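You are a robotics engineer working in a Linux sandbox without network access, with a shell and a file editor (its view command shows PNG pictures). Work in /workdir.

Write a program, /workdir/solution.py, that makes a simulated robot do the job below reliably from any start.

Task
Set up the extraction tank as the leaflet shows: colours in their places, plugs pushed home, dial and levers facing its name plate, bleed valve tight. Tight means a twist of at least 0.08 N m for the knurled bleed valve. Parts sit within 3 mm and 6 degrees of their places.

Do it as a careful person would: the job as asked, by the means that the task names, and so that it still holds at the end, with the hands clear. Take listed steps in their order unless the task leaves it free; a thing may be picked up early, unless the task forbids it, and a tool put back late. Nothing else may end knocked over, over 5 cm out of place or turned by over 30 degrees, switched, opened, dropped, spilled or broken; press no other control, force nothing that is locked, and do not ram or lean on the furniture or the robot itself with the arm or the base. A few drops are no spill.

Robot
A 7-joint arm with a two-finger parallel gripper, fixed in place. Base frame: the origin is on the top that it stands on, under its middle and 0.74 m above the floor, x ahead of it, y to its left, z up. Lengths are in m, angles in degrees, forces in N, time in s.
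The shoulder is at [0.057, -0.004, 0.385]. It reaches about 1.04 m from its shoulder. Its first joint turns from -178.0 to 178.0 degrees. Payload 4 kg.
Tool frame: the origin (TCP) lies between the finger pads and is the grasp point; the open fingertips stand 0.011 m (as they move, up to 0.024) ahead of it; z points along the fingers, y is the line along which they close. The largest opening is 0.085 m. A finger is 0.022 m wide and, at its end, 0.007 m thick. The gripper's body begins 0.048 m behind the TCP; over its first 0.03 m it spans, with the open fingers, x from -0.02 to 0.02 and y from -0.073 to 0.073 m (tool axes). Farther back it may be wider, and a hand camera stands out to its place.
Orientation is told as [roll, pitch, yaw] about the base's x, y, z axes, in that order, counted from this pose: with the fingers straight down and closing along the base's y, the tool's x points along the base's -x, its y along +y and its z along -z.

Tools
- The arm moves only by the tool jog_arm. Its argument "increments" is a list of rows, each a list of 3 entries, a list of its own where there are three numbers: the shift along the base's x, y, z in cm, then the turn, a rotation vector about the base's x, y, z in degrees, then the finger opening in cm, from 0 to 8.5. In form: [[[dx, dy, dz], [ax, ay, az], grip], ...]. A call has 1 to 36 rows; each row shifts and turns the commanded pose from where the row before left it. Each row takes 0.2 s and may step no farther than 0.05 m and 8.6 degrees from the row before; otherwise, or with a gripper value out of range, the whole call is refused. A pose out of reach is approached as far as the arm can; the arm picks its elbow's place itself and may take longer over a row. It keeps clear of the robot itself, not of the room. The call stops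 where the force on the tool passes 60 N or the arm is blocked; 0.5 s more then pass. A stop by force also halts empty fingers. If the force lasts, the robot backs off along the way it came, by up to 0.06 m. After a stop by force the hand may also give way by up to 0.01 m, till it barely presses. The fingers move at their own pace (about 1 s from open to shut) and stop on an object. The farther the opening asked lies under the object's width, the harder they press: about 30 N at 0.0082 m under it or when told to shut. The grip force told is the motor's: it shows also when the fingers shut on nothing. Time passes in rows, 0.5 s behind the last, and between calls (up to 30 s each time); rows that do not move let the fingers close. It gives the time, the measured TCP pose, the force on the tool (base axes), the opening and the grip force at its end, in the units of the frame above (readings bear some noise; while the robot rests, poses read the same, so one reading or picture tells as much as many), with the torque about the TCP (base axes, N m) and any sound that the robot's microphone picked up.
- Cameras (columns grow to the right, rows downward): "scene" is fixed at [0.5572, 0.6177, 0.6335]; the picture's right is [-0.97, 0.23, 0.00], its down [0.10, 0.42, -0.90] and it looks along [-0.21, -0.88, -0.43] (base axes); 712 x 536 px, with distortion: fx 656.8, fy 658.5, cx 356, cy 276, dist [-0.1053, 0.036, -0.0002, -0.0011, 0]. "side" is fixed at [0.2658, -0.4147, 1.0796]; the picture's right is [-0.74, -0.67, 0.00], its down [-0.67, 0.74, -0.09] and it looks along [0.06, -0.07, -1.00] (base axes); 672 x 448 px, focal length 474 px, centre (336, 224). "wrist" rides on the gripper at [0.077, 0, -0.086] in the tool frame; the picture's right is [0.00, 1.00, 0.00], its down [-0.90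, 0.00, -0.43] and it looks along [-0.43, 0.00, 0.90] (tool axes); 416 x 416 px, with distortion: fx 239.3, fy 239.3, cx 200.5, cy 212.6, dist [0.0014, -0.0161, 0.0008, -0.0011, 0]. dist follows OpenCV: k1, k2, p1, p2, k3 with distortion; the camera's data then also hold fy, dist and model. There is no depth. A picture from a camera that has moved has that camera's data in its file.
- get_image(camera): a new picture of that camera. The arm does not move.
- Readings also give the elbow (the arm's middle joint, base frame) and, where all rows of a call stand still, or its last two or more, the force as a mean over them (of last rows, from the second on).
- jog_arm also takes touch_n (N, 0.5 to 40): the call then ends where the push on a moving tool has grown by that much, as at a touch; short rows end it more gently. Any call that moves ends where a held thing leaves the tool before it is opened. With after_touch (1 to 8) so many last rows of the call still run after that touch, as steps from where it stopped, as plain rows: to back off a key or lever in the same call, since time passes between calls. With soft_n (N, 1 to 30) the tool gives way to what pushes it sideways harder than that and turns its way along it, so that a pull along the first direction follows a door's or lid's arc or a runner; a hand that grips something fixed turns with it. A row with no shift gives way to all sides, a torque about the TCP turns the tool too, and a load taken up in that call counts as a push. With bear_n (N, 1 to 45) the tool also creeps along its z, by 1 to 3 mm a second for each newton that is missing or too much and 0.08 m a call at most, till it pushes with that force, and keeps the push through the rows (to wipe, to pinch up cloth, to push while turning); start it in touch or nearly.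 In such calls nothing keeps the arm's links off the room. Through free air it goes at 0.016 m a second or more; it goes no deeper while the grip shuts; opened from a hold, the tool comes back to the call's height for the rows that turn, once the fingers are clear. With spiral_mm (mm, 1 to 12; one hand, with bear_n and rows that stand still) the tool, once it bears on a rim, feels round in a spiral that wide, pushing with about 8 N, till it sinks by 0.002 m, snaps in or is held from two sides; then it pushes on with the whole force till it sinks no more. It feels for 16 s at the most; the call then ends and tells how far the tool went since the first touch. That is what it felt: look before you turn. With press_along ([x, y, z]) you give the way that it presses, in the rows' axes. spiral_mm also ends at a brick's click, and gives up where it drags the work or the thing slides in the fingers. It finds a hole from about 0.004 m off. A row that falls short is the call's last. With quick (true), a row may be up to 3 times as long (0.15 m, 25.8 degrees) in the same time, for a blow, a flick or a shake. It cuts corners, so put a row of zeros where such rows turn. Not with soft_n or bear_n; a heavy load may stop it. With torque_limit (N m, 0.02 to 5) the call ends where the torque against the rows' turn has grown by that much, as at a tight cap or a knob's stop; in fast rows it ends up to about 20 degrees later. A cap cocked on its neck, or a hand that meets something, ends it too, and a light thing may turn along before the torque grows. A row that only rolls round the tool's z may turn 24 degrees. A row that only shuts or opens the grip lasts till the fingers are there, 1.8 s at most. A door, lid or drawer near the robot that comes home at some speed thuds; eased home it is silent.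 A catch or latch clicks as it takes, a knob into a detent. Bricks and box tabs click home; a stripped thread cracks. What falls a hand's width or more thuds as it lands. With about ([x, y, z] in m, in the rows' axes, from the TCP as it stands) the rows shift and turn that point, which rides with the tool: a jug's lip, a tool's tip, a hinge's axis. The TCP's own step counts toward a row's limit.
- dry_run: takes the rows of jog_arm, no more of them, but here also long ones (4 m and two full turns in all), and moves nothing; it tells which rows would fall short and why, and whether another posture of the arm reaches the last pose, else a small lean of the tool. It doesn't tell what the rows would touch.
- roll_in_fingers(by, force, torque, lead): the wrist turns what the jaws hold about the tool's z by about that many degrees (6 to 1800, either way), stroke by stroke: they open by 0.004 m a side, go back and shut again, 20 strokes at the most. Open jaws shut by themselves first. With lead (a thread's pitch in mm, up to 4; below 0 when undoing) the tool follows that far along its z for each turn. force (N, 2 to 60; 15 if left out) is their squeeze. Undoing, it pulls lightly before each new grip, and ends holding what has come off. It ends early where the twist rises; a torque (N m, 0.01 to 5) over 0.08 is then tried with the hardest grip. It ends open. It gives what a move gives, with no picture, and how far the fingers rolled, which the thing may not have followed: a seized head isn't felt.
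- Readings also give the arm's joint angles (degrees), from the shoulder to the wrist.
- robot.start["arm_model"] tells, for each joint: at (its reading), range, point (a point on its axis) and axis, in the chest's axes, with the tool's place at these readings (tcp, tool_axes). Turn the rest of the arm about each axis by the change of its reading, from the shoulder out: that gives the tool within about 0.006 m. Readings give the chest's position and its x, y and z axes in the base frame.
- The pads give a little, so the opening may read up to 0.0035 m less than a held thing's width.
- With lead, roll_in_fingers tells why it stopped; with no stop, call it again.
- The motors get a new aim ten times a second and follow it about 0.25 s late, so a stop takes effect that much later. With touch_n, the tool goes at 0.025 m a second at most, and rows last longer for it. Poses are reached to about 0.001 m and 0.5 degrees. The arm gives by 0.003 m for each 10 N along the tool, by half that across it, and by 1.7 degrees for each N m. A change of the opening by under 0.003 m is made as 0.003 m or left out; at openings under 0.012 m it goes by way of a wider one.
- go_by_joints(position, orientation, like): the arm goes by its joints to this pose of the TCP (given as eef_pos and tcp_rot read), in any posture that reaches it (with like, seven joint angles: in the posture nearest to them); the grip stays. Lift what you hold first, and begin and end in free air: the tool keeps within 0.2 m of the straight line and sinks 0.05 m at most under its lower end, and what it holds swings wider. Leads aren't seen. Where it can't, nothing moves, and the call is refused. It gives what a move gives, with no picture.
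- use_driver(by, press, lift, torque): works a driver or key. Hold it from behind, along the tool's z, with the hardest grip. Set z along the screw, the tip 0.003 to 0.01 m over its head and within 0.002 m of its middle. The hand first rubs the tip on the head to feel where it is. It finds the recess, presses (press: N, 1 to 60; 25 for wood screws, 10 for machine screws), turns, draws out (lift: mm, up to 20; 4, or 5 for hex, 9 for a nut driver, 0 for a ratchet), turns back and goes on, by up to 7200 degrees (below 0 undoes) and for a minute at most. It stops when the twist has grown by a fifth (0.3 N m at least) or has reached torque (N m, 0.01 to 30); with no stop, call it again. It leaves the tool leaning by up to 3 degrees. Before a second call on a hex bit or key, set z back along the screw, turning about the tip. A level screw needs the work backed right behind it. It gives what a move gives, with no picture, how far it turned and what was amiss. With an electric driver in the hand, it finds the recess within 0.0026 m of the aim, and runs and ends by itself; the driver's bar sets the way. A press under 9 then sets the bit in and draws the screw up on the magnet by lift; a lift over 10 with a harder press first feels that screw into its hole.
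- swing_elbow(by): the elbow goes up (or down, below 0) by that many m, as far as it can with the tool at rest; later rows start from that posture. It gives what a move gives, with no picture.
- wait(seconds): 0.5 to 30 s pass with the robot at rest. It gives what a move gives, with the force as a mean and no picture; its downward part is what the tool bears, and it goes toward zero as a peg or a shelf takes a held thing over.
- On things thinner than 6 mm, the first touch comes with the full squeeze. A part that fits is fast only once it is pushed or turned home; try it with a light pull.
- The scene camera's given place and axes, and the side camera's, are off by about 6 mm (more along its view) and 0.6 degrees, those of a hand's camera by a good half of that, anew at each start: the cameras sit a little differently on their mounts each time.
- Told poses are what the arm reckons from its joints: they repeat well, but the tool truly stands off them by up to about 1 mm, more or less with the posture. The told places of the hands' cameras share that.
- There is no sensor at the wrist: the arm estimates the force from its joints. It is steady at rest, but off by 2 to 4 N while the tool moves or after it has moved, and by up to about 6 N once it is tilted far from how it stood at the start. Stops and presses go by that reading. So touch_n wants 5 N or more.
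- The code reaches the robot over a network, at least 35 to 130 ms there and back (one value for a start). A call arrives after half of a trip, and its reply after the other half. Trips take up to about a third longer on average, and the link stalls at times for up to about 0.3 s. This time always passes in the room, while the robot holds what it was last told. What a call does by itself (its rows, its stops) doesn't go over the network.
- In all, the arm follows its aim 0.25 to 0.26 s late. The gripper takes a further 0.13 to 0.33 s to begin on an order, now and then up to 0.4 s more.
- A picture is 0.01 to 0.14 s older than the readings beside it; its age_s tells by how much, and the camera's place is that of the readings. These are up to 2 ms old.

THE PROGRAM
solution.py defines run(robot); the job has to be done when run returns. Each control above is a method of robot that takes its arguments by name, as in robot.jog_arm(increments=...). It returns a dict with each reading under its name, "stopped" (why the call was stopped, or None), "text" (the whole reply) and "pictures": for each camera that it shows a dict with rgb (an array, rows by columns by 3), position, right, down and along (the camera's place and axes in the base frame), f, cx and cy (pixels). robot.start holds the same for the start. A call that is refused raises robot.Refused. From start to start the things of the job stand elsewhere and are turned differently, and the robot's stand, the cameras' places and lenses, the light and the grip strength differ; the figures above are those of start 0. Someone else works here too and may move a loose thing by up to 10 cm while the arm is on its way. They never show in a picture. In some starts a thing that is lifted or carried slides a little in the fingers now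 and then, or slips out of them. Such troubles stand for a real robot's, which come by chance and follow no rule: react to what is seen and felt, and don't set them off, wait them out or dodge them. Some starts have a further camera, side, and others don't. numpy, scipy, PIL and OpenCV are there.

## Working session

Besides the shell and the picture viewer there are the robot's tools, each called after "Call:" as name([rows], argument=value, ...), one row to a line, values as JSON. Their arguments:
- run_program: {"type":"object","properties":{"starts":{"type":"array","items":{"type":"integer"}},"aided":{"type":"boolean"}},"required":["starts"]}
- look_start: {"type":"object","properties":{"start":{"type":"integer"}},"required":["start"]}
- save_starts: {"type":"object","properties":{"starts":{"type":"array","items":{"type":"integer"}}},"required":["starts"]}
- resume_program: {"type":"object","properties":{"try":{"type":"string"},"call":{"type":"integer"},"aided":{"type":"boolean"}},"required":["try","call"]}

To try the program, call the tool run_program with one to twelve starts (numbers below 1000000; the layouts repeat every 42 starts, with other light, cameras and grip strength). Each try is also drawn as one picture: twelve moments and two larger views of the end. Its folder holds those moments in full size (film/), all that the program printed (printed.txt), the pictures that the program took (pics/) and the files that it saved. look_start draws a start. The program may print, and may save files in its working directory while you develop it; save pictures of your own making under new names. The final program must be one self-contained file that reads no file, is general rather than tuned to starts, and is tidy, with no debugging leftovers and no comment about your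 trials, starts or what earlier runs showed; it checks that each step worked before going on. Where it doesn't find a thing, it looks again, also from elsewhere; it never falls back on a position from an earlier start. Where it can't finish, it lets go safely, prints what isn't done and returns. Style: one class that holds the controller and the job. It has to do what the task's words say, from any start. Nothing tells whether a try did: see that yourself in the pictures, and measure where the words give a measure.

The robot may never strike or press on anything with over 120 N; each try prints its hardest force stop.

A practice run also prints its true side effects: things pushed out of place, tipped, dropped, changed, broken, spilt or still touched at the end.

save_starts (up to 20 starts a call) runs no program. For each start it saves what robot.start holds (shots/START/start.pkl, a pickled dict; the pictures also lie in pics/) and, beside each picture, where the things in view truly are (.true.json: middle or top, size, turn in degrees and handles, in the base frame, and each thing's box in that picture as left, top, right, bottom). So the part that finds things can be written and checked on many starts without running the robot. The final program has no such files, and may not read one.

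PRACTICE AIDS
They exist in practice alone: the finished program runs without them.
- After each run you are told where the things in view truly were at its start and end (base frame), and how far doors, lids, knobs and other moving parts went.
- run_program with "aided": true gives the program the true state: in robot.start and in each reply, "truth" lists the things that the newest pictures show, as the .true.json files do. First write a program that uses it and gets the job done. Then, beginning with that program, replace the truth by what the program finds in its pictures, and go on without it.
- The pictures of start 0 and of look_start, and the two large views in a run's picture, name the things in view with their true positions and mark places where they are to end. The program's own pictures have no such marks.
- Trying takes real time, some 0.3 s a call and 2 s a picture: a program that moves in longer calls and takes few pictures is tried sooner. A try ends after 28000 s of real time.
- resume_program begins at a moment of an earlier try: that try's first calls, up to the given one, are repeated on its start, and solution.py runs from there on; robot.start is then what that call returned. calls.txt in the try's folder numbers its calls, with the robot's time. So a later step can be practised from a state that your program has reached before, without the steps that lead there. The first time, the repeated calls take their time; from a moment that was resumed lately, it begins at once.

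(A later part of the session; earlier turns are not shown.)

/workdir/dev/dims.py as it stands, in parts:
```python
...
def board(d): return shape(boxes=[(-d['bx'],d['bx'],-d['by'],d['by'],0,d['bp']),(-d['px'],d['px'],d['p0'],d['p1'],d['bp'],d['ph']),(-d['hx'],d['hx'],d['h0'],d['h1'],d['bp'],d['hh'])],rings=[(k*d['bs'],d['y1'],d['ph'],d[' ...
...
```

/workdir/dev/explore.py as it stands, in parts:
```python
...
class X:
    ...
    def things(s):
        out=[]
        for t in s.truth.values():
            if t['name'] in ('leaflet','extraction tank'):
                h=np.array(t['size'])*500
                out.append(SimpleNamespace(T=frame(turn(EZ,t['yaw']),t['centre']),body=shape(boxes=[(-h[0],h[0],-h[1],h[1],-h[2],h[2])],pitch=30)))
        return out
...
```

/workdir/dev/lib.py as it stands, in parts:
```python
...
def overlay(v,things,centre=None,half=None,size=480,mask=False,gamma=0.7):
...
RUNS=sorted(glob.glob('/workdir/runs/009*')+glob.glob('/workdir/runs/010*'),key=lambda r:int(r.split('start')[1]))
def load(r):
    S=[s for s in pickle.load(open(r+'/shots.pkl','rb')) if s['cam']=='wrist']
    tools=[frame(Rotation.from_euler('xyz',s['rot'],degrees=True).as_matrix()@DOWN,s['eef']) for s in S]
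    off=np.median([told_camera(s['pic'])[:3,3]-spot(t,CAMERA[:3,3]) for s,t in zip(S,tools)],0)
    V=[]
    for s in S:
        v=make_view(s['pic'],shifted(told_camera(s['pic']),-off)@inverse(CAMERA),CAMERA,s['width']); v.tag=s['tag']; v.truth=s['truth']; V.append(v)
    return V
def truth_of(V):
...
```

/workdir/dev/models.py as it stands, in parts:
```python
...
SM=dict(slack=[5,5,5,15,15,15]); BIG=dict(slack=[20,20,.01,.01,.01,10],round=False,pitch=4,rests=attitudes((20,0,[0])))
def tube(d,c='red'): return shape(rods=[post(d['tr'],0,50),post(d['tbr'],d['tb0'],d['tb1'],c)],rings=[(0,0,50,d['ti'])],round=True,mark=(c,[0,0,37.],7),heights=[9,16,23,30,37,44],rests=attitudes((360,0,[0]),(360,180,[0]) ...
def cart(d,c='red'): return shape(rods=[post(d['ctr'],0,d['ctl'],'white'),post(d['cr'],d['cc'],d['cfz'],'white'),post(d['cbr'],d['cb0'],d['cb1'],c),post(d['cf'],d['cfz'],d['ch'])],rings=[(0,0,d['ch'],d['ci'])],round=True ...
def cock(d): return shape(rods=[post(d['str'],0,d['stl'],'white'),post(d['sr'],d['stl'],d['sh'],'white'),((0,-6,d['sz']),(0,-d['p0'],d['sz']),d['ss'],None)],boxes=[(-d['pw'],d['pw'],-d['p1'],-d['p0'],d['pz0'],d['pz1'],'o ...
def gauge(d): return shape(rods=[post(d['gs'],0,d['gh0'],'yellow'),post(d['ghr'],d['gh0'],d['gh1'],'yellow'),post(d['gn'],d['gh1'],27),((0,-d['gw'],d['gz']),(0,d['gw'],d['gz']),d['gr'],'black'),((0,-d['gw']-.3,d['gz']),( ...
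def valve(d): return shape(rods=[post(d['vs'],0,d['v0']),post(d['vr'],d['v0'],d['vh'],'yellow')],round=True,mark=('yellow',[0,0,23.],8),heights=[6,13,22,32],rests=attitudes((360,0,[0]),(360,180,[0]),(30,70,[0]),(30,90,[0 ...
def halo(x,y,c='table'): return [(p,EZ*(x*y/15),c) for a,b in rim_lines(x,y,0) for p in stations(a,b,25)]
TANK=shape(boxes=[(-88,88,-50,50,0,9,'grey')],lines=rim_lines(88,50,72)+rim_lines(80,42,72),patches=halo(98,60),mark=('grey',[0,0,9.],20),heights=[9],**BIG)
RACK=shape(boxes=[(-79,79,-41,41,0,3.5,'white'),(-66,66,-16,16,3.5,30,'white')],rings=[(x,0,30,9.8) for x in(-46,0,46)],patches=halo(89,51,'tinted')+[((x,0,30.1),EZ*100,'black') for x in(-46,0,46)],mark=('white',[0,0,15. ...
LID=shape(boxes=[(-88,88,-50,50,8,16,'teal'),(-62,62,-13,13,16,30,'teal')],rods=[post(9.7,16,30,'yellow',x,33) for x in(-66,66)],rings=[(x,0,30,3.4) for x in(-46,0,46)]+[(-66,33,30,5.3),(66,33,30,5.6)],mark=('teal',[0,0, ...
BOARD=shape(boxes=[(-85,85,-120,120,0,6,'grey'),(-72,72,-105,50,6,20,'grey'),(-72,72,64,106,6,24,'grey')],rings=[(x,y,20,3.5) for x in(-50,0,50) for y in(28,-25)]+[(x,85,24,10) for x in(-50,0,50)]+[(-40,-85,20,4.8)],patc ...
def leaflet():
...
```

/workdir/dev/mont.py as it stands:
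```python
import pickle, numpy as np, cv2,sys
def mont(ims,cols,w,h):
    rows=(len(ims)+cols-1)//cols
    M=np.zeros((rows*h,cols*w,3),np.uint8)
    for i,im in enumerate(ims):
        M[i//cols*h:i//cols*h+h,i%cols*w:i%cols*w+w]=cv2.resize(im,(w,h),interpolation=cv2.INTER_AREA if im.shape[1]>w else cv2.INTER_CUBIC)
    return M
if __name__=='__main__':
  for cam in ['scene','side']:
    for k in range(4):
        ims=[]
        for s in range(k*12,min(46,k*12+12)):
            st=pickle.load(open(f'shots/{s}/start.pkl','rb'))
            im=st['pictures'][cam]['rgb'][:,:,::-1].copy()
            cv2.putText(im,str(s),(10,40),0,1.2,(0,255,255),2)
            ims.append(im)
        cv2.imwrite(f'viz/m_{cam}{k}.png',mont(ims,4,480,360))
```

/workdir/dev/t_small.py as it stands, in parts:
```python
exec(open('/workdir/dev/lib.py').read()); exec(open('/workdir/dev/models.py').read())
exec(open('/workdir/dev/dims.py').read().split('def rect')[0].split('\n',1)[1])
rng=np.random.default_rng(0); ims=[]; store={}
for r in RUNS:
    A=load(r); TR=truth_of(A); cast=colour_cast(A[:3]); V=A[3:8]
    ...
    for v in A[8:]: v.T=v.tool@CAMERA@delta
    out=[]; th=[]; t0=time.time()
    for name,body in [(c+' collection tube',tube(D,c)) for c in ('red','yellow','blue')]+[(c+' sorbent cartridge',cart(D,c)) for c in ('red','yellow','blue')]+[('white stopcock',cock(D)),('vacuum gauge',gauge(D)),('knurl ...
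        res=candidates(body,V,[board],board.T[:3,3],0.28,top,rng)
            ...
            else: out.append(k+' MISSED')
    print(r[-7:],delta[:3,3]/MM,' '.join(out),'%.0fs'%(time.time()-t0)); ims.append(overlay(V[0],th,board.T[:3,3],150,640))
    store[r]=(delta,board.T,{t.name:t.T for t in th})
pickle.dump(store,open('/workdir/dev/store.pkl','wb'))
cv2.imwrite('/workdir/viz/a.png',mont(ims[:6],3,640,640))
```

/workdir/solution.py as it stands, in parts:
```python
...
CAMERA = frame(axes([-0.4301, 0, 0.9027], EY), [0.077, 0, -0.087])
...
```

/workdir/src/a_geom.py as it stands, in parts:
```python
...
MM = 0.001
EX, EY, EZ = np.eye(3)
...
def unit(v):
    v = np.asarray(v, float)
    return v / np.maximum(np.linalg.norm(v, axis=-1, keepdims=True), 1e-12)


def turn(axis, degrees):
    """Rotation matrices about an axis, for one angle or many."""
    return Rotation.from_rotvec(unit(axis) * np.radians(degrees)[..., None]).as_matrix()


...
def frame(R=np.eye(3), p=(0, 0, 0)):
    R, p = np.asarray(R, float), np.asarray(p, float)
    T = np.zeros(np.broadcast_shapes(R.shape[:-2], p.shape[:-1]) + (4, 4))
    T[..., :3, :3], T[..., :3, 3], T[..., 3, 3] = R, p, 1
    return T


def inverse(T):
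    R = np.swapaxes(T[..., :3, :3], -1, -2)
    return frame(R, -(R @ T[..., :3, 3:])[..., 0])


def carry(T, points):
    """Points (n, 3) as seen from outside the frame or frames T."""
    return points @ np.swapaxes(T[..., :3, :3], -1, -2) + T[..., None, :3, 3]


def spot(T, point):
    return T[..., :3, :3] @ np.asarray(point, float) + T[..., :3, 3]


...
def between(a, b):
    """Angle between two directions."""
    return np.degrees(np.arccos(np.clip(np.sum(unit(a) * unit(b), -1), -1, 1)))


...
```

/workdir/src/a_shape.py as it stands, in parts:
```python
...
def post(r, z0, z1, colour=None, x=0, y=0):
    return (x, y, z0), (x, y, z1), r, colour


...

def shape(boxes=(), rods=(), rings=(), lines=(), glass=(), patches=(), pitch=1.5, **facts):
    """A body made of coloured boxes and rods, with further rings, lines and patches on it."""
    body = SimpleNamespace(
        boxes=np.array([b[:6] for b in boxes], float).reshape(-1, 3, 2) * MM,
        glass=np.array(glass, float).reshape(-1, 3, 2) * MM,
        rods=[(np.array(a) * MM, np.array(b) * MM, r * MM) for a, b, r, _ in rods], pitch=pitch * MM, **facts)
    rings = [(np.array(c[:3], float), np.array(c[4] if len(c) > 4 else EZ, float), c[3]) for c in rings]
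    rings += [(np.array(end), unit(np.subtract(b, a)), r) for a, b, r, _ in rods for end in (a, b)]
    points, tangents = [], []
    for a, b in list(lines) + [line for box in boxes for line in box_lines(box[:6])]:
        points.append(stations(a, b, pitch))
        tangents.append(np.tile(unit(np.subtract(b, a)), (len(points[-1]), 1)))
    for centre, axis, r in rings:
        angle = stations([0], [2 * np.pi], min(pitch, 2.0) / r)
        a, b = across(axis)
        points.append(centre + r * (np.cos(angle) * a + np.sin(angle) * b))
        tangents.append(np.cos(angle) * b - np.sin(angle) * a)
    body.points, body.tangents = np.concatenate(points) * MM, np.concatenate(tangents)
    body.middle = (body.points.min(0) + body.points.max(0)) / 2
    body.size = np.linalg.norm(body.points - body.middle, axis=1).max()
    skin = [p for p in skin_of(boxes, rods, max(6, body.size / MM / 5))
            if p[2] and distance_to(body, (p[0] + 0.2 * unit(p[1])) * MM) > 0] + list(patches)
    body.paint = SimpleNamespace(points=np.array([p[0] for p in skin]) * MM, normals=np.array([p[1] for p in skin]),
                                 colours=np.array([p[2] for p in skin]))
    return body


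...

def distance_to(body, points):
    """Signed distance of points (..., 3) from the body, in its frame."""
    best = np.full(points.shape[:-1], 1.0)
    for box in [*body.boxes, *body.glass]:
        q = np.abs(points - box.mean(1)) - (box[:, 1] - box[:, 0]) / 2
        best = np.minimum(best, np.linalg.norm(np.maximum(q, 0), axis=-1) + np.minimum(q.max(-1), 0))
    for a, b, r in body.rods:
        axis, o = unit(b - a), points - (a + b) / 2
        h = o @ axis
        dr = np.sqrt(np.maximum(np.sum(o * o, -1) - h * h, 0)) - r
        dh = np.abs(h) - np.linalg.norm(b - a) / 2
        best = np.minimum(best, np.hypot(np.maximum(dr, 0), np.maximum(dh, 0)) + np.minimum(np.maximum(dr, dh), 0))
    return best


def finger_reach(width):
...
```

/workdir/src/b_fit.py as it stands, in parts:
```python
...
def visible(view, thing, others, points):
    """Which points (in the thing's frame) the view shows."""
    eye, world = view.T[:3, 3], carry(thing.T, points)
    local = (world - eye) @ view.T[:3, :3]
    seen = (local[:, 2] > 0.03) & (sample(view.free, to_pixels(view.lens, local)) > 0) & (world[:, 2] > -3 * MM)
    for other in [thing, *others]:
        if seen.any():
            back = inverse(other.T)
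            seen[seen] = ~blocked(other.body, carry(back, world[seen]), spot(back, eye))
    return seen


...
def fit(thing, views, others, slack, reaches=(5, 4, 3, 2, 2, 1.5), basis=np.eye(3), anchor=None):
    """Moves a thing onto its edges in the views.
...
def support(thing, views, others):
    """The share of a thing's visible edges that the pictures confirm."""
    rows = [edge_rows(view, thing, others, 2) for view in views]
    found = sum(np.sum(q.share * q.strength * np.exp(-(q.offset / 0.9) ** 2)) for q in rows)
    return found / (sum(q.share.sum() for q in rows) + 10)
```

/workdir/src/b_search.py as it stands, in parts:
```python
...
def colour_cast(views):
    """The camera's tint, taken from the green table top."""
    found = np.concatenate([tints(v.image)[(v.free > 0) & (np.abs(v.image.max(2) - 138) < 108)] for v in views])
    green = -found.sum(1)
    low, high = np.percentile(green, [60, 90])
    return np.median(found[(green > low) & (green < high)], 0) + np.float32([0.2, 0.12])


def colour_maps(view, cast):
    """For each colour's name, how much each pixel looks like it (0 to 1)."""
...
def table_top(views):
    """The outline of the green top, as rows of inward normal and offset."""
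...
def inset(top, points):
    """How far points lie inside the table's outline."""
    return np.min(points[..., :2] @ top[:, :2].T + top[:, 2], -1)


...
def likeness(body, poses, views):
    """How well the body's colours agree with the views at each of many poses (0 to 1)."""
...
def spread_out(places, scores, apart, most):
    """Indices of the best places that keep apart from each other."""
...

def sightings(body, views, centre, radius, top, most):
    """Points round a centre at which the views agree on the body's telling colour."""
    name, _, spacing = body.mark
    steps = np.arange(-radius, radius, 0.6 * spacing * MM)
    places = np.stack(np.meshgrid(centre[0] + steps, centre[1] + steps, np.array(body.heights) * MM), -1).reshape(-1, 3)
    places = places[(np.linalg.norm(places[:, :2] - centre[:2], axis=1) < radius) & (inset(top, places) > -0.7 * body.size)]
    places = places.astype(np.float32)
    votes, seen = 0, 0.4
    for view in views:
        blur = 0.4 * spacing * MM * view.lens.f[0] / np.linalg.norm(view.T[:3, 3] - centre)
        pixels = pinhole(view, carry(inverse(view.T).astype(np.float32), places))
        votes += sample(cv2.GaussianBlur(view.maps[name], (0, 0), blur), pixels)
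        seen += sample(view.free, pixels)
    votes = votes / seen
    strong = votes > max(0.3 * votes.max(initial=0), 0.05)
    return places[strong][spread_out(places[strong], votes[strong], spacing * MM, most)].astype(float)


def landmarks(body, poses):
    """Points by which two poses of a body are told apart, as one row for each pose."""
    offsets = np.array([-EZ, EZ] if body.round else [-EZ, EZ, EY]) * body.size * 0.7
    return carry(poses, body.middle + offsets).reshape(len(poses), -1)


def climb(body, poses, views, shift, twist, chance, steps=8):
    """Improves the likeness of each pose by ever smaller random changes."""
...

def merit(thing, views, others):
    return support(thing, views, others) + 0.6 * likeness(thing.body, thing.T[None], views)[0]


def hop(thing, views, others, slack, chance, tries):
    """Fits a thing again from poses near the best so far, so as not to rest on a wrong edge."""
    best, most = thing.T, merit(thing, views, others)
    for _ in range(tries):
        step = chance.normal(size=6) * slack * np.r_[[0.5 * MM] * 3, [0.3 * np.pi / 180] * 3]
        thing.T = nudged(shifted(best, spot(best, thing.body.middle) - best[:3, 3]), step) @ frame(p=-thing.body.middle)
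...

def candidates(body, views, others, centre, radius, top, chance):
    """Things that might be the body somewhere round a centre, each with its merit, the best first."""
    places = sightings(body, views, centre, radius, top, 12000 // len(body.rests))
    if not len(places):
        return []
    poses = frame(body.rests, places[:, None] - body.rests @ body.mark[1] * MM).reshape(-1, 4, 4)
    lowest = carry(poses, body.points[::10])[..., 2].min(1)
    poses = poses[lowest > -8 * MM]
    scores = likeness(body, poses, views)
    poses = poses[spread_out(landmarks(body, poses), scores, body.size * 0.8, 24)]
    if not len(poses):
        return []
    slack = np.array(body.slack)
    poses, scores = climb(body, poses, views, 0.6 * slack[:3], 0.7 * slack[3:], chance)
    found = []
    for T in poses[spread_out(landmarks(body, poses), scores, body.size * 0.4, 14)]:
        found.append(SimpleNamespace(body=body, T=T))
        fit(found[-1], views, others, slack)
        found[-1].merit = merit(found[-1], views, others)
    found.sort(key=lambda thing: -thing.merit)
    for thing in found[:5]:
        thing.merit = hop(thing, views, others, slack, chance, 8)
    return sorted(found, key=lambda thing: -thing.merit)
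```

```bash
cd /workdir; sed -i 's/v.tag=s\[.tag.\]; v.truth/v.told=v.T; v.tag=s["tag"]; v.truth/' dev/lib.py; python3 dev/t_small.py
```

```text
_start0 [-0.9149  1.0145 -3.5749] red collection tube MISSED yellow collection tube MISSED blue collection tube MISSED rsorb 1.14/0.77 ysorb 0.99/0.83 bsorb 1.07/0.87 wstop 1.12/0.99 wstop 1.19/0.99 wstop 1.12/0.99 vgaug 0.88/0.62 knurled bleed valve MISSED 21s
_start2 [ 0.278  -0.9099  2.2136] rcoll 0.97/0.82 ycoll 1.10/0.94 blue collection tube MISSED rsorb 1.02/0.65 ysorb 1.05/0.69 bsorb 0.86/0.68 wstop 0.99/0.88 TILT wstop 1.14/0.88 wstop 1.10/0.88 vgaug 0.82/0.49 kblee 1.11/0.91 20s
_start7 [ 2.5258  0.6944 -7.0093] rcoll 1.12/1.11 yellow collection tube MISSED bcoll 1.05/1.00 rsorb 1.05/0.79 ysorb 0.97/0.78 bsorb 1.00/0.81 wstop 1.13/1.01 white stopcock 1 MISSED wstop 1.21/1.01 vgaug 0.82/0.54 kblee 1.14/0.94 20s
_start9 [-1.9465 -0.049   1.4177] red collection tube MISSED yellow collection tube MISSED blue collection tube MISSED rsorb 0.97/0.75 ysorb 1.00/0.58 bsorb 1.03/0.65 wstop 1.07/0.89 white stopcock 1 MISSED wstop 1.05/0.89 vgaug 0.81/0.51 TILT kblee 1.13/0.92 21s
start12 [-3.1936 -3.9172  4.8105] rcoll 1.17/1.12 ycoll 1.09/0.95 blue collection tube MISSED rsorb 1.03/0.90 ysorb 1.01/0.71 bsorb 0.98/0.66 wstop 1.09/0.98 wstop 1.10/0.98 white stopcock 2 MISSED vgaug 0.92/0.44 kblee 1.07/0.83 21s
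start16 [ 3.3047 -0.6989  1.6554] red collection tube MISSED yellow collection tube MISSED bcoll 1.10/0.89 rsorb 1.11/0.78 ysorb 1.08/0.69 bsorb 1.13/0.78 wstop 1.15/0.90 wstop 1.10/0.90 white stopcock 2 MISSED vgaug 0.78/0.46 TILT knurled bleed valve MISSED 21s
start22 [ 4.8804 -1.805  -2.5909] red collection tube MISSED yellow collection tube MISSED blue collection tube MISSED rsorb 0.99/0.74 ysorb 0.88/0.75 bsorb 1.07/0.66 white stopcock 0 MISSED wstop 1.06/0.74 wstop 1.01/0.74 vgaug 0.75/0.68 kblee 1.00/0.71 21s
start23 [-1.9735 -4.5881 -8.1296] red collection tube MISSED yellow collection tube MISSED bcoll 1.07/0.96 rsorb 1.09/0.67 ysorb 1.00/0.65 bsorb 1.08/0.73 wstop 1.11/0.00 white stopcock 1 MISSED wstop 1.12/0.00 vgaug 0.85/0.56 kblee 1.14/0.93 20s
start24 [-1.1401  0.2915  0.2688] rcoll 1.19/0.93 ycoll 1.09/1.14 bcoll 1.05/1.17 rsorb 1.12/0.85 ysorb 1.13/0.78 bsorb 1.13/0.88 wstop 1.13/1.01 wstop 1.18/1.01 wstop 0.81/1.01 TILT vgaug 0.82/0.50 knurled bleed valve MISSED 18s
start29 [-0.5399 -1.2676  0.8013] rcoll 1.12/1.18 yellow collection tube MISSED bcoll 0.98/0.82 rsorb 1.06/0.82 ysorb 0.98/0.61 bsorb 1.08/0.74 white stopcock 0 MISSED wstop 1.13/0.95 wstop 0.99/0.95 vgaug 0.89/0.40 kblee 1.09/0.94 19s
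start30 [-2.1455 -3.1036 -4.873 ] red collection tube MISSED yellow collection tube MISSED blue collection tube MISSED rsorb 0.84/0.59 ysorb 0.93/0.58 bsorb 0.76/0.60 wstop 0.73/0.88 TILT wstop 0.85/0.88 wstop 1.05/0.88 vgaug 0.37/0.48 TILT kblee 0.97/0.82 18s
start33 [ 6.1142 -0.0963 -0.6311] rcoll 1.17/1.16 yellow collection tube MISSED bcoll 0.94/0.81 rsorb 1.10/0.78 ysorb 0.93/0.71 bsorb 0.79/0.68 wstop 0.93/0.57 TILT wstop 1.08/0.57 wstop 0.99/0.57 vgaug 0.76/0.57 kblee 0.87/0.74 TILT 18s
```

View /workdir/viz/a.png

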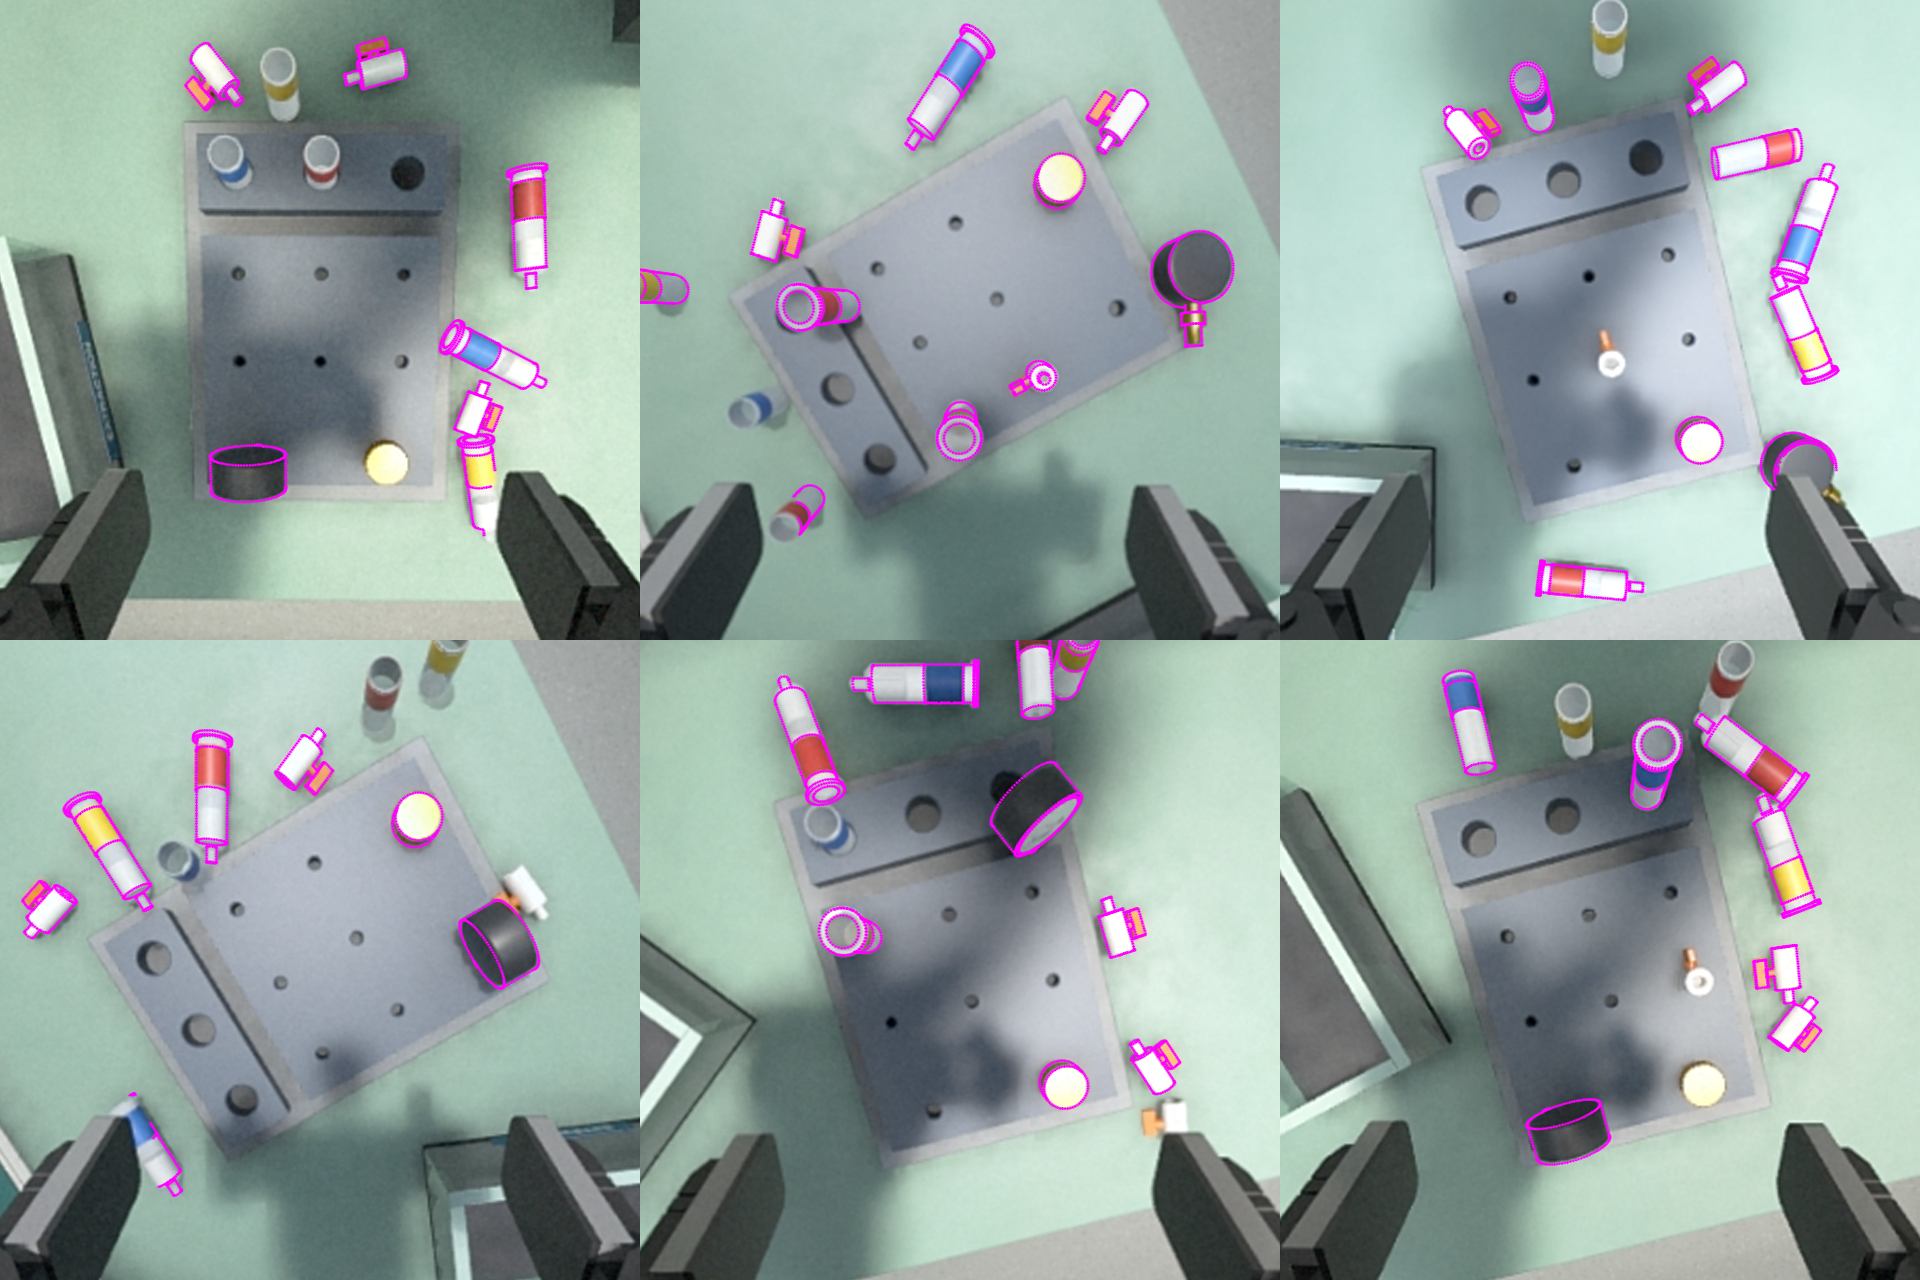

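```bash
cd /workdir; python3 - <<'E'
s=open('src/b_search.py').read()
a=s.index('def candidates(')
s=s[:a]+'''def overlaps(thing, other):
    """Whether two things claim the same room."""
    depth = [distance_to(b.body, carry(inverse(b.T) @ a.T, a.body.points[::5])) for a, b in ((thing, other), (other, thing))]
    return max(np.mean(d < -2 * MM) for d in depth) > 0.1 or \\
        np.linalg.norm(spot(thing.T, thing.body.middle) - spot(other.T, other.body.middle)) < 9 * MM


def candidates(body, views, others, centre, radius, top, chance):
    """Things that might be the body somewhere round a centre, each with its merit, the best first."""
    places = sightings(body, views, centre, radius, top, 14000 // len(body.rests))
    for other in others:
        places = places[distance_to(other.body, carry(inverse(other.T), places)) > -MM]
    mark, slack, apart = np.array(body.mark[1]) * MM, np.array(body.slack), 2.2 * body.mark[2] * MM
    poses = frame(body.rests, places[:, None] - body.rests @ mark).reshape(-1, 4, 4)
    poses = poses[carry(poses, body.points[::10])[..., 2].min(1) > -8 * MM]
    if not len(poses):
        return []
    scores, marks = likeness(body, poses, views), spot(poses, mark)
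    sites = []
    for k in spread_out(marks, scores, apart, 10):
        near = np.flatnonzero(np.linalg.norm(marks - marks[k], axis=1) <= apart)
        near = near[spread_out(landmarks(body, poses[near]), scores[near], 0.6 * body.size, 5)]
        sites.append(climb(body, poses[near], views, 0.6 * slack[:3], 0.7 * slack[3:], chance))
    found = []
    for poses, scores in sorted(sites, key=lambda site: -site[1].max())[:6]:
        rivals = [SimpleNamespace(body=body, T=T)
                  for T in poses[spread_out(landmarks(body, poses), scores, 0.4 * body.size, 4)]]
        for thing in rivals:
            fit(thing, views, others, slack)
            thing.merit = merit(thing, views, others)
        found += rivals
    found.sort(key=lambda thing: -thing.merit)
    for thing in found[:4]:
        thing.merit = hop(thing, views, others, slack, chance, 8)
    return sorted(found, key=lambda thing: -thing.merit)
'''
open('src/b_search.py','w').write(s)
s=open('dev/models.py').read()
s=s.replace("rods=[post(d['tr'],0,50),","rods=[post(d['tr'],0,50,'grey'),")
open('dev/models.py','w').write(s)
s=open('dev/t_small.py').read()
a=s.index("    for name,body in ["); b=s.index("    print(r[-7:]")
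s=s[:a]+'''    for name,body in [(c+' sorbent cartridge',cart(D,c)) for c in ('red','yellow','blue')]+[('vacuum gauge',gauge(D))]+[(c+' collection tube',tube(D,c)) for c in ('red','yellow','blue')]+[('white stopcock',cock(D))]*3+[('knurled bleed valve',valve(D))]:
        res=[t for t in candidates(body,V,[board]+th,board.T[:3,3],0.28,top,rng) if not any(overlaps(t,o) for o in th)]
        if not res: out.append(name+' NONE'); continue
        t=res[0]; k=min([k for k in TR if k.startswith(name)],key=lambda k:np.linalg.norm(spot(t.T,body.middle)-TR[k]['centre']))
        e=np.linalg.norm(spot(t.T,body.middle)-TR[k]['centre']); t.name=k; th.append(t); et=abs(between(t.T[:3,2],EZ)-TR[k]['tilt'])
        out.append('%s %.2f%s%s'%(k[0]+k.split()[1][:4],t.merit,' ERR%.0f'%(e/MM) if e>0.006 else '',' TILT%.0f'%et if et>8 else ''))
'''+s[b:]
s=s.replace("delta[:3,3]/MM,","").replace("for r in RUNS:","for r in RUNS[int(sys.argv[1])::2]:").replace("store.pkl'","store%s.pkl'%sys.argv[1]").replace("viz/a.png'","viz/a%s.png'%sys.argv[1]")
open('dev/t_small.py','w').write(s)
E
export OMP_NUM_THREADS=1 OPENBLAS_NUM_THREADS=1; python3 dev/t_small.py 0 & python3 dev/t_small.py 1; wait
```

```text
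_start2 rsorb 1.02 ysorb 1.06 bsorb 0.89 vgaug 0.81 rcoll 0.94 ycoll 0.86 ERR311 TILT104 bcoll 0.77 TILT19 wstop 1.15 wstop 1.10 wstop 0.78 ERR12 kblee 0.78 ERR10 TILT76 40s
_start9 rsorb 0.98 ysorb 1.00 bsorb 1.02 vgaug 0.84 rcoll 0.41 ERR101 TILT167 ycoll 0.66 ERR99 TILT62 bcoll 1.01 wstop 1.08 wstop 1.05 wstop 0.84 ERR17 TILT20 kblee 0.62 ERR201 TILT85 38s
start16 rsorb 1.12 ysorb 1.08 bsorb 1.12 vgaug 0.82 rcoll 1.13 ycoll 0.97 TILT10 bcoll 1.04 wstop 1.16 wstop 1.09 wstop 0.84 ERR10 TILT11 kblee 0.80 ERR8 TILT59 41s
start23 rsorb 1.08 ysorb 1.00 bsorb 1.08 vgaug 0.86 ERR152 TILT15 rcoll 1.06 ycoll 1.11 bcoll 1.10 wstop 1.12 wstop 1.11 white stopcock NONE kblee 1.02 TILT9 41s
start29 rsorb 1.07 ysorb 0.98 bsorb 1.08 vgaug 0.87 rcoll 1.08 ycoll 0.69 ERR88 TILT63 bcoll 0.99 wstop 1.13 wstop 1.02 wstop 1.02 kblee 0.96 ERR10 TILT56 38s
start33 rsorb 1.11 ysorb 0.95 bsorb 0.80 vgaug 0.76 rcoll 1.15 ycoll 0.97 bcoll 1.01 wstop 1.08 wstop 0.99 white stopcock NONE kblee 0.92 TILT9 38s
_start0 rsorb 1.15 ysorb 0.97 bsorb 1.07 vgaug 0.88 rcoll 1.11 ycoll 1.10 bcoll 1.13 wstop 1.19 wstop 1.16 wstop 1.12 kblee 1.05 40s
_start7 rsorb 1.05 ysorb 0.98 bsorb 1.01 vgaug 0.82 rcoll 1.08 ycoll 1.08 bcoll 1.09 wstop 1.21 wstop 1.14 wstop 0.96 ERR11 TILT14 kblee 0.81 ERR10 TILT62 40s
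start12 rsorb 1.03 ysorb 0.56 ERR152 TILT43 bsorb 1.00 vgaug 0.93 rcoll 1.16 ycoll 1.11 bcoll 1.03 wstop 1.10 wstop 1.09 wstop 0.95 ERR12 kblee 0.82 ERR13 TILT118 40s
start22 rsorb 0.98 ysorb 0.89 bsorb 1.06 vgaug 0.76 rcoll 1.01 ycoll 1.07 bcoll 0.98 wstop 1.11 wstop 1.01 ERR6 white stopcock NONE kblee 1.01 41s
start24 rsorb 1.12 ysorb 1.14 bsorb 1.13 vgaug 0.82 rcoll 1.11 ycoll 0.99 bcoll 1.01 wstop 1.18 wstop 1.15 wstop 1.13 kblee 0.79 ERR6 TILT54 37s
start30 rsorb 0.84 ysorb 0.54 ERR128 TILT132 bsorb 0.82 vgaug 0.72 rcoll 0.74 ERR173 TILT104 ycoll 0.62 ERR181 TILT61 bcoll 0.85 wstop 1.05 wstop 0.85 wstop 0.84 ERR7 TILT12 kblee 0.67 ERR8 TILT82 39s
```

```bash
cd /workdir; python3 - <<'E'
s=open('src/a_shape.py').read()
s=s.replace("def shape(boxes=(), rods=(), rings=(), lines=(), glass=(), patches=(), pitch=1.5, **facts):\n    \"\"\"A body made of coloured boxes and rods, with further rings, lines and patches on it.\"\"\"",
"def shape(boxes=(), rods=(), holes=(), lines=(), glass=(), patches=(), pitch=1.5, **facts):\n    \"\"\"A body made of coloured boxes and rods, with holes (x, y, floor, top, radius), lines and patches.\"\"\"")
s=s.replace("        rods=[(np.array(a) * MM,","        holes=np.array(holes, float).reshape(-1, 5) * MM,\n        rods=[(np.array(a) * MM,")
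s=s.replace("    rings = [(np.array(c[:3], float), np.array(c[4] if len(c) > 4 else EZ, float), c[3]) for c in rings]\n","    rings = [(np.array([x, y, top]), EZ, r) for x, y, _, top, r in holes]\n")
s=s.replace('''def distance_to(body, points):
    """Signed distance of points (..., 3) from the body, in its frame."""''','''def distance_to(body, points, hollow=False):
    """Signed distance of points (..., 3) from the body, in its frame; its holes count if it is hollow."""''')
s=s.replace('''np.minimum(np.maximum(dr, dh), 0))
    return best''','''np.minimum(np.maximum(dr, dh), 0))
    for x, y, floor, _, r in body.holes if hollow else ():
        best = np.maximum(best, np.minimum(r - np.hypot(points[..., 0] - x, points[..., 1] - y), points[..., 2] - floor))
    return best''')
open('src/a_shape.py','w').write(s)
s=open('src/b_fit.py').read()
s=s.replace('''    for other in [thing, *others]:
        if seen.any():
''','''    sight = unit(spot(thing.T, thing.body.middle) - eye)
    for other in [thing, *others]:
        off = np.cross(spot(other.T, other.body.middle) - eye, sight)
        if seen.any() and off @ off < (other.body.size + 1.3 * thing.body.size) ** 2:
''')
open('src/b_fit.py','w').write(s)
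s=open('src/b_search.py').read()
s=s.replace("def sightings(body, views, centre, radius, top, most):","def sightings(body, views, others, centre, radius, top):")
s=s.replace('''    strong = votes > max(0.3 * votes.max(initial=0), 0.05)
    return places[strong][spread_out(places[strong], votes[strong], spacing * MM, most)].astype(float)
''','''    places, votes = places[votes > 0.04].astype(float), votes[votes > 0.04]
    for other in others:
        votes *= distance_to(other.body, carry(inverse(other.T), places)) > (0 if other.body.size > 0.05 else 3 * MM)
    strong = votes > 0.25 * votes.max(initial=0)
    return places[strong][spread_out(places[strong], votes[strong], spacing * MM, 14000 // len(body.rests))]
''')
s=s.replace('''    places = sightings(body, views, centre, radius, top, 14000 // len(body.rests))
    for other in others:
        places = places[distance_to(other.body, carry(inverse(other.T), places)) > -MM]
''','''    places = sightings(body, views, others, centre, radius, top)
''')
s=s.replace('''    for thing in found[:4]:
''','''    for thing in found[:4]:
''')
s=s.replace('''    found = []
    for poses, scores in sorted(sites, key=lambda site: -site[1].max())[:6]:
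''','''    sites = sorted(sites, key=lambda site: -site[1].max())[:6]
    for hole in holes_for(body, others):
        if np.linalg.norm(hole[:2, 3] - centre[:2]) < radius:
            poses = hole @ frame(turn(EZ, np.arange(0, 360, 360 if body.round else 15)))
            scores = likeness(body, poses, views)
            if scores.max() > 0.15:
                sites.append((poses[scores > 0.85 * scores.max()], scores[scores > 0.85 * scores.max()]))
    found = []
    for poses, scores in sites:
''')
s=s.replace('''def overlaps(''','''def holes_for(body, things):
    """Poses at which the body would stand in a hole of one of the things."""
    return [thing.T @ frame(p=[x, y, floor]) for thing in things for x, y, floor, _, r in thing.body.holes
            if -0.2 * MM < r - getattr(body, "foot", 1) < 1.5 * MM]


def overlaps(''')
s=s.replace('''def merit(thing, views, others):
    return support(thing, views, others) + 0.6 * likeness(thing.body, thing.T[None], views)[0]
''','''def merit(thing, views, others):
    """How well edges and colours agree with a thing, less what it floats or sinks into others."""
    score = support(thing, views, others) + 0.6 * likeness(thing.body, thing.T[None], views)[0]
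    if getattr(thing, "in_hand", None) is not None or thing.body.size > 0.05:
        return score
    points = carry(thing.T, thing.body.points[::3])
    rest = min([points[:, 2].min()] + [distance_to(o.body, carry(inverse(o.T), points), True).min() for o in others])
    return score - 0.04 * np.clip(abs(rest) / MM - 2, 0, 8)
''')
open('src/b_search.py','w').write(s)
s=open('dev/models.py').read()
s=s.replace("rings=[(0,0,50,d['ti'])]","holes=[(0,0,2,50,d['ti'])],foot=.009").replace("rings=[(0,0,d['ch'],d['ci'])]","holes=[(0,0,35,d['ch'],d['ci'])],foot=.003").replace("rings=[(0,0,d['sh'],d['si'])]","holes=[(0,0,26,d['sh'],d['si'])],foot=.003")
s=s.replace("round=False,mark=('black'","foot=.0045,round=False,mark=('black'").replace("round=True,mark=('yellow'","foot=.0048,round=True,mark=('yellow'")
s=s.replace("rings=[(x,0,30,9.8) for","holes=[(x,0,3,30,9.8) for").replace("rings=[(x,0,30,3.4) for x in(-46,0,46)]+[(-66,33,30,5.3),(66,33,30,5.6)]","holes=[(x,0,21,30,3.4) for x in(-46,0,46)]+[(-66,33,19,30,5.3),(66,33,19,30,5.6)]")
s=s.replace("rings=[(x,y,20,3.5) for x in(-50,0,50) for y in(28,-25)]+[(x,85,24,10) for x in(-50,0,50)]+[(-40,-85,20,4.8)]","holes=[(x,y,11,20,3.5) for x in(-50,0,50) for y in(28,-25)]+[(x,85,6,24,10) for x in(-50,0,50)]+[(x,-85,9,20,5) for x in(-40,40)]")
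open('dev/models.py','w').write(s)
s=open('dev/t_small.py').read()
s=s.replace("    out=[]; th=[]","    tr=TR['extraction tank']; tank=SimpleNamespace(body=TANK,T=frame(turn(EZ,tr['yaw']),[*tr['centre'][:2],0]))\n    out=[]; th=[]").replace("[board]+th","[board,tank]+th")
open('dev/t_small.py','w').write(s)
E
export OMP_NUM_THREADS=1 OPENBLAS_NUM_THREADS=1; python3 dev/t_small.py 0 & python3 dev/t_small.py 1; wait
```

```text
_start0 rsorb 1.15 ysorb 0.98 bsorb 1.07 vgaug 0.88 rcoll 1.11 ycoll 1.07 bcoll 1.14 wstop 1.19 wstop 1.17 wstop 1.12 kblee 1.05 37s
_start7 rsorb 1.06 ysorb 0.96 bsorb 1.00 vgaug 0.82 rcoll 1.08 ycoll 1.08 bcoll 1.09 wstop 1.21 wstop 1.14 wstop 1.02 kblee 1.14 37s
start12 rsorb 1.02 ysorb 1.03 bsorb 0.99 vgaug 0.93 rcoll 1.16 ycoll 1.12 bcoll 1.05 wstop 1.10 wstop 1.10 wstop 0.58 ERR10 TILT13 kblee 1.06 40s
start22 rsorb 0.98 ysorb 0.88 bsorb 1.06 vgaug 0.77 rcoll 1.00 ycoll 1.07 bcoll 0.99 wstop 1.11 wstop 1.01 ERR6 wstop 0.74 ERR13 kblee 1.01 42s
start24 rsorb 1.12 ysorb 1.13 bsorb 1.13 vgaug 0.83 rcoll 1.10 ycoll 0.99 bcoll 1.02 ERR206 wstop 1.18 wstop 1.15 wstop 1.13 kblee 1.11 38s
start30 rsorb 0.85 ysorb 0.93 bsorb 0.83 vgaug 0.75 rcoll 0.89 ycoll 0.64 ERR245 TILT85 bcoll 0.86 wstop 1.05 wstop 0.87 wstop 0.85 kblee 0.66 ERR17 TILT101 40s
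_start2 rsorb 1.00 ysorb 1.06 bsorb 0.88 vgaug 0.80 rcoll 0.95 ycoll 0.63 ERR305 TILT99 bcoll 0.73 TILT19 wstop 1.14 wstop 1.10 wstop 1.03 kblee 1.10 36s
_start9 rsorb 0.98 ysorb 1.00 bsorb 1.03 vgaug 0.84 rcoll 1.01 ycoll 0.60 ERR88 TILT85 bcoll 0.99 wstop 1.08 wstop 1.05 wstop 0.60 ERR19 TILT10 kblee 0.75 ERR11 TILT63 39s
start16 rsorb 1.10 ysorb 1.08 bsorb 1.12 vgaug 0.82 rcoll 1.12 ycoll 1.06 bcoll 1.04 wstop 1.16 wstop 1.10 wstop 1.00 kblee 1.10 41s
start23 rsorb 1.09 ysorb 0.99 bsorb 1.09 vgaug 0.84 rcoll 1.07 ycoll 1.12 bcoll 1.10 wstop 1.13 wstop 1.12 wstop 1.01 kblee 1.14 41s
start29 rsorb 1.08 ysorb 0.99 bsorb 1.09 vgaug 0.89 rcoll 1.08 ycoll 0.66 ERR93 TILT83 bcoll 0.99 wstop 1.13 wstop 1.02 wstop 1.01 kblee 1.12 40s
start33 rsorb 1.11 ysorb 0.95 bsorb 0.80 vgaug 0.76 rcoll 1.15 ycoll 0.97 bcoll 1.01 wstop 1.08 wstop 0.99 wstop 0.94 kblee 1.00 38s
```

```bash
cd /workdir; cat > /tmp/t.py <<'E'
exec(open('/workdir/dev/lib.py').read()); exec(open('/workdir/dev/models.py').read())
ST={**pickle.load(open('dev/store0.pkl','rb')),**pickle.load(open('dev/store1.pkl','rb'))}
ims=[]
for k,name,col in ((1,'yellow collection tube','yellow'),(3,'yellow collection tube','yellow'),(9,'yellow collection tube','yellow'),(10,'yellow collection tube','yellow'),(8,'blue collection tube','blue'),(4,'white stopcock 2','orange'),(3,'white stopcock 1','orange')):
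    A=load(RUNS[k]); TR=truth_of(A); cast=colour_cast(A[:3]); delta=ST[RUNS[k]][0]; print(RUNS[k][-7:],TR[name]['centre'],inset(table_top([v for v in A[:3] if setattr(v,'maps',colour_maps(v,cast)) is None]),np.array(TR[name]['centre'])))
    for v in A[3:8]:
        v.T=v.tool@CAMERA@delta; m=colour_maps(v,cast)[col]
        ims.append(overlay(v,[],TR[name]['centre'],30,180,gamma=1)); v.rgb=np.repeat((m*255).astype(np.uint8)[...,None],3,2); ims.append(overlay(v,[],TR[name]['centre'],30,180,gamma=1))
cv2.imwrite('/workdir/viz/a.png',mont(ims,10,170,170))
E
python3 /tmp/t.py
```

```text
_start2 [0.214, 0.207, 0.025] 0.24480422568025237
_start9 [0.263, 0.445, 0.025] 0.05077746400902694
start29 [0.494, 0.123, 0.025] 0.06576093065030209
start30 [0.27, 0.157, 0.025] 0.2367644227221004
start24 [0.384, -0.228, 0.009] 0.2777761361744465
start12 [0.468, 0.087, 0.006] 0.05888072266303179
_start9 [0.401, 0.429, 0.008] 0.06765054378568919
```

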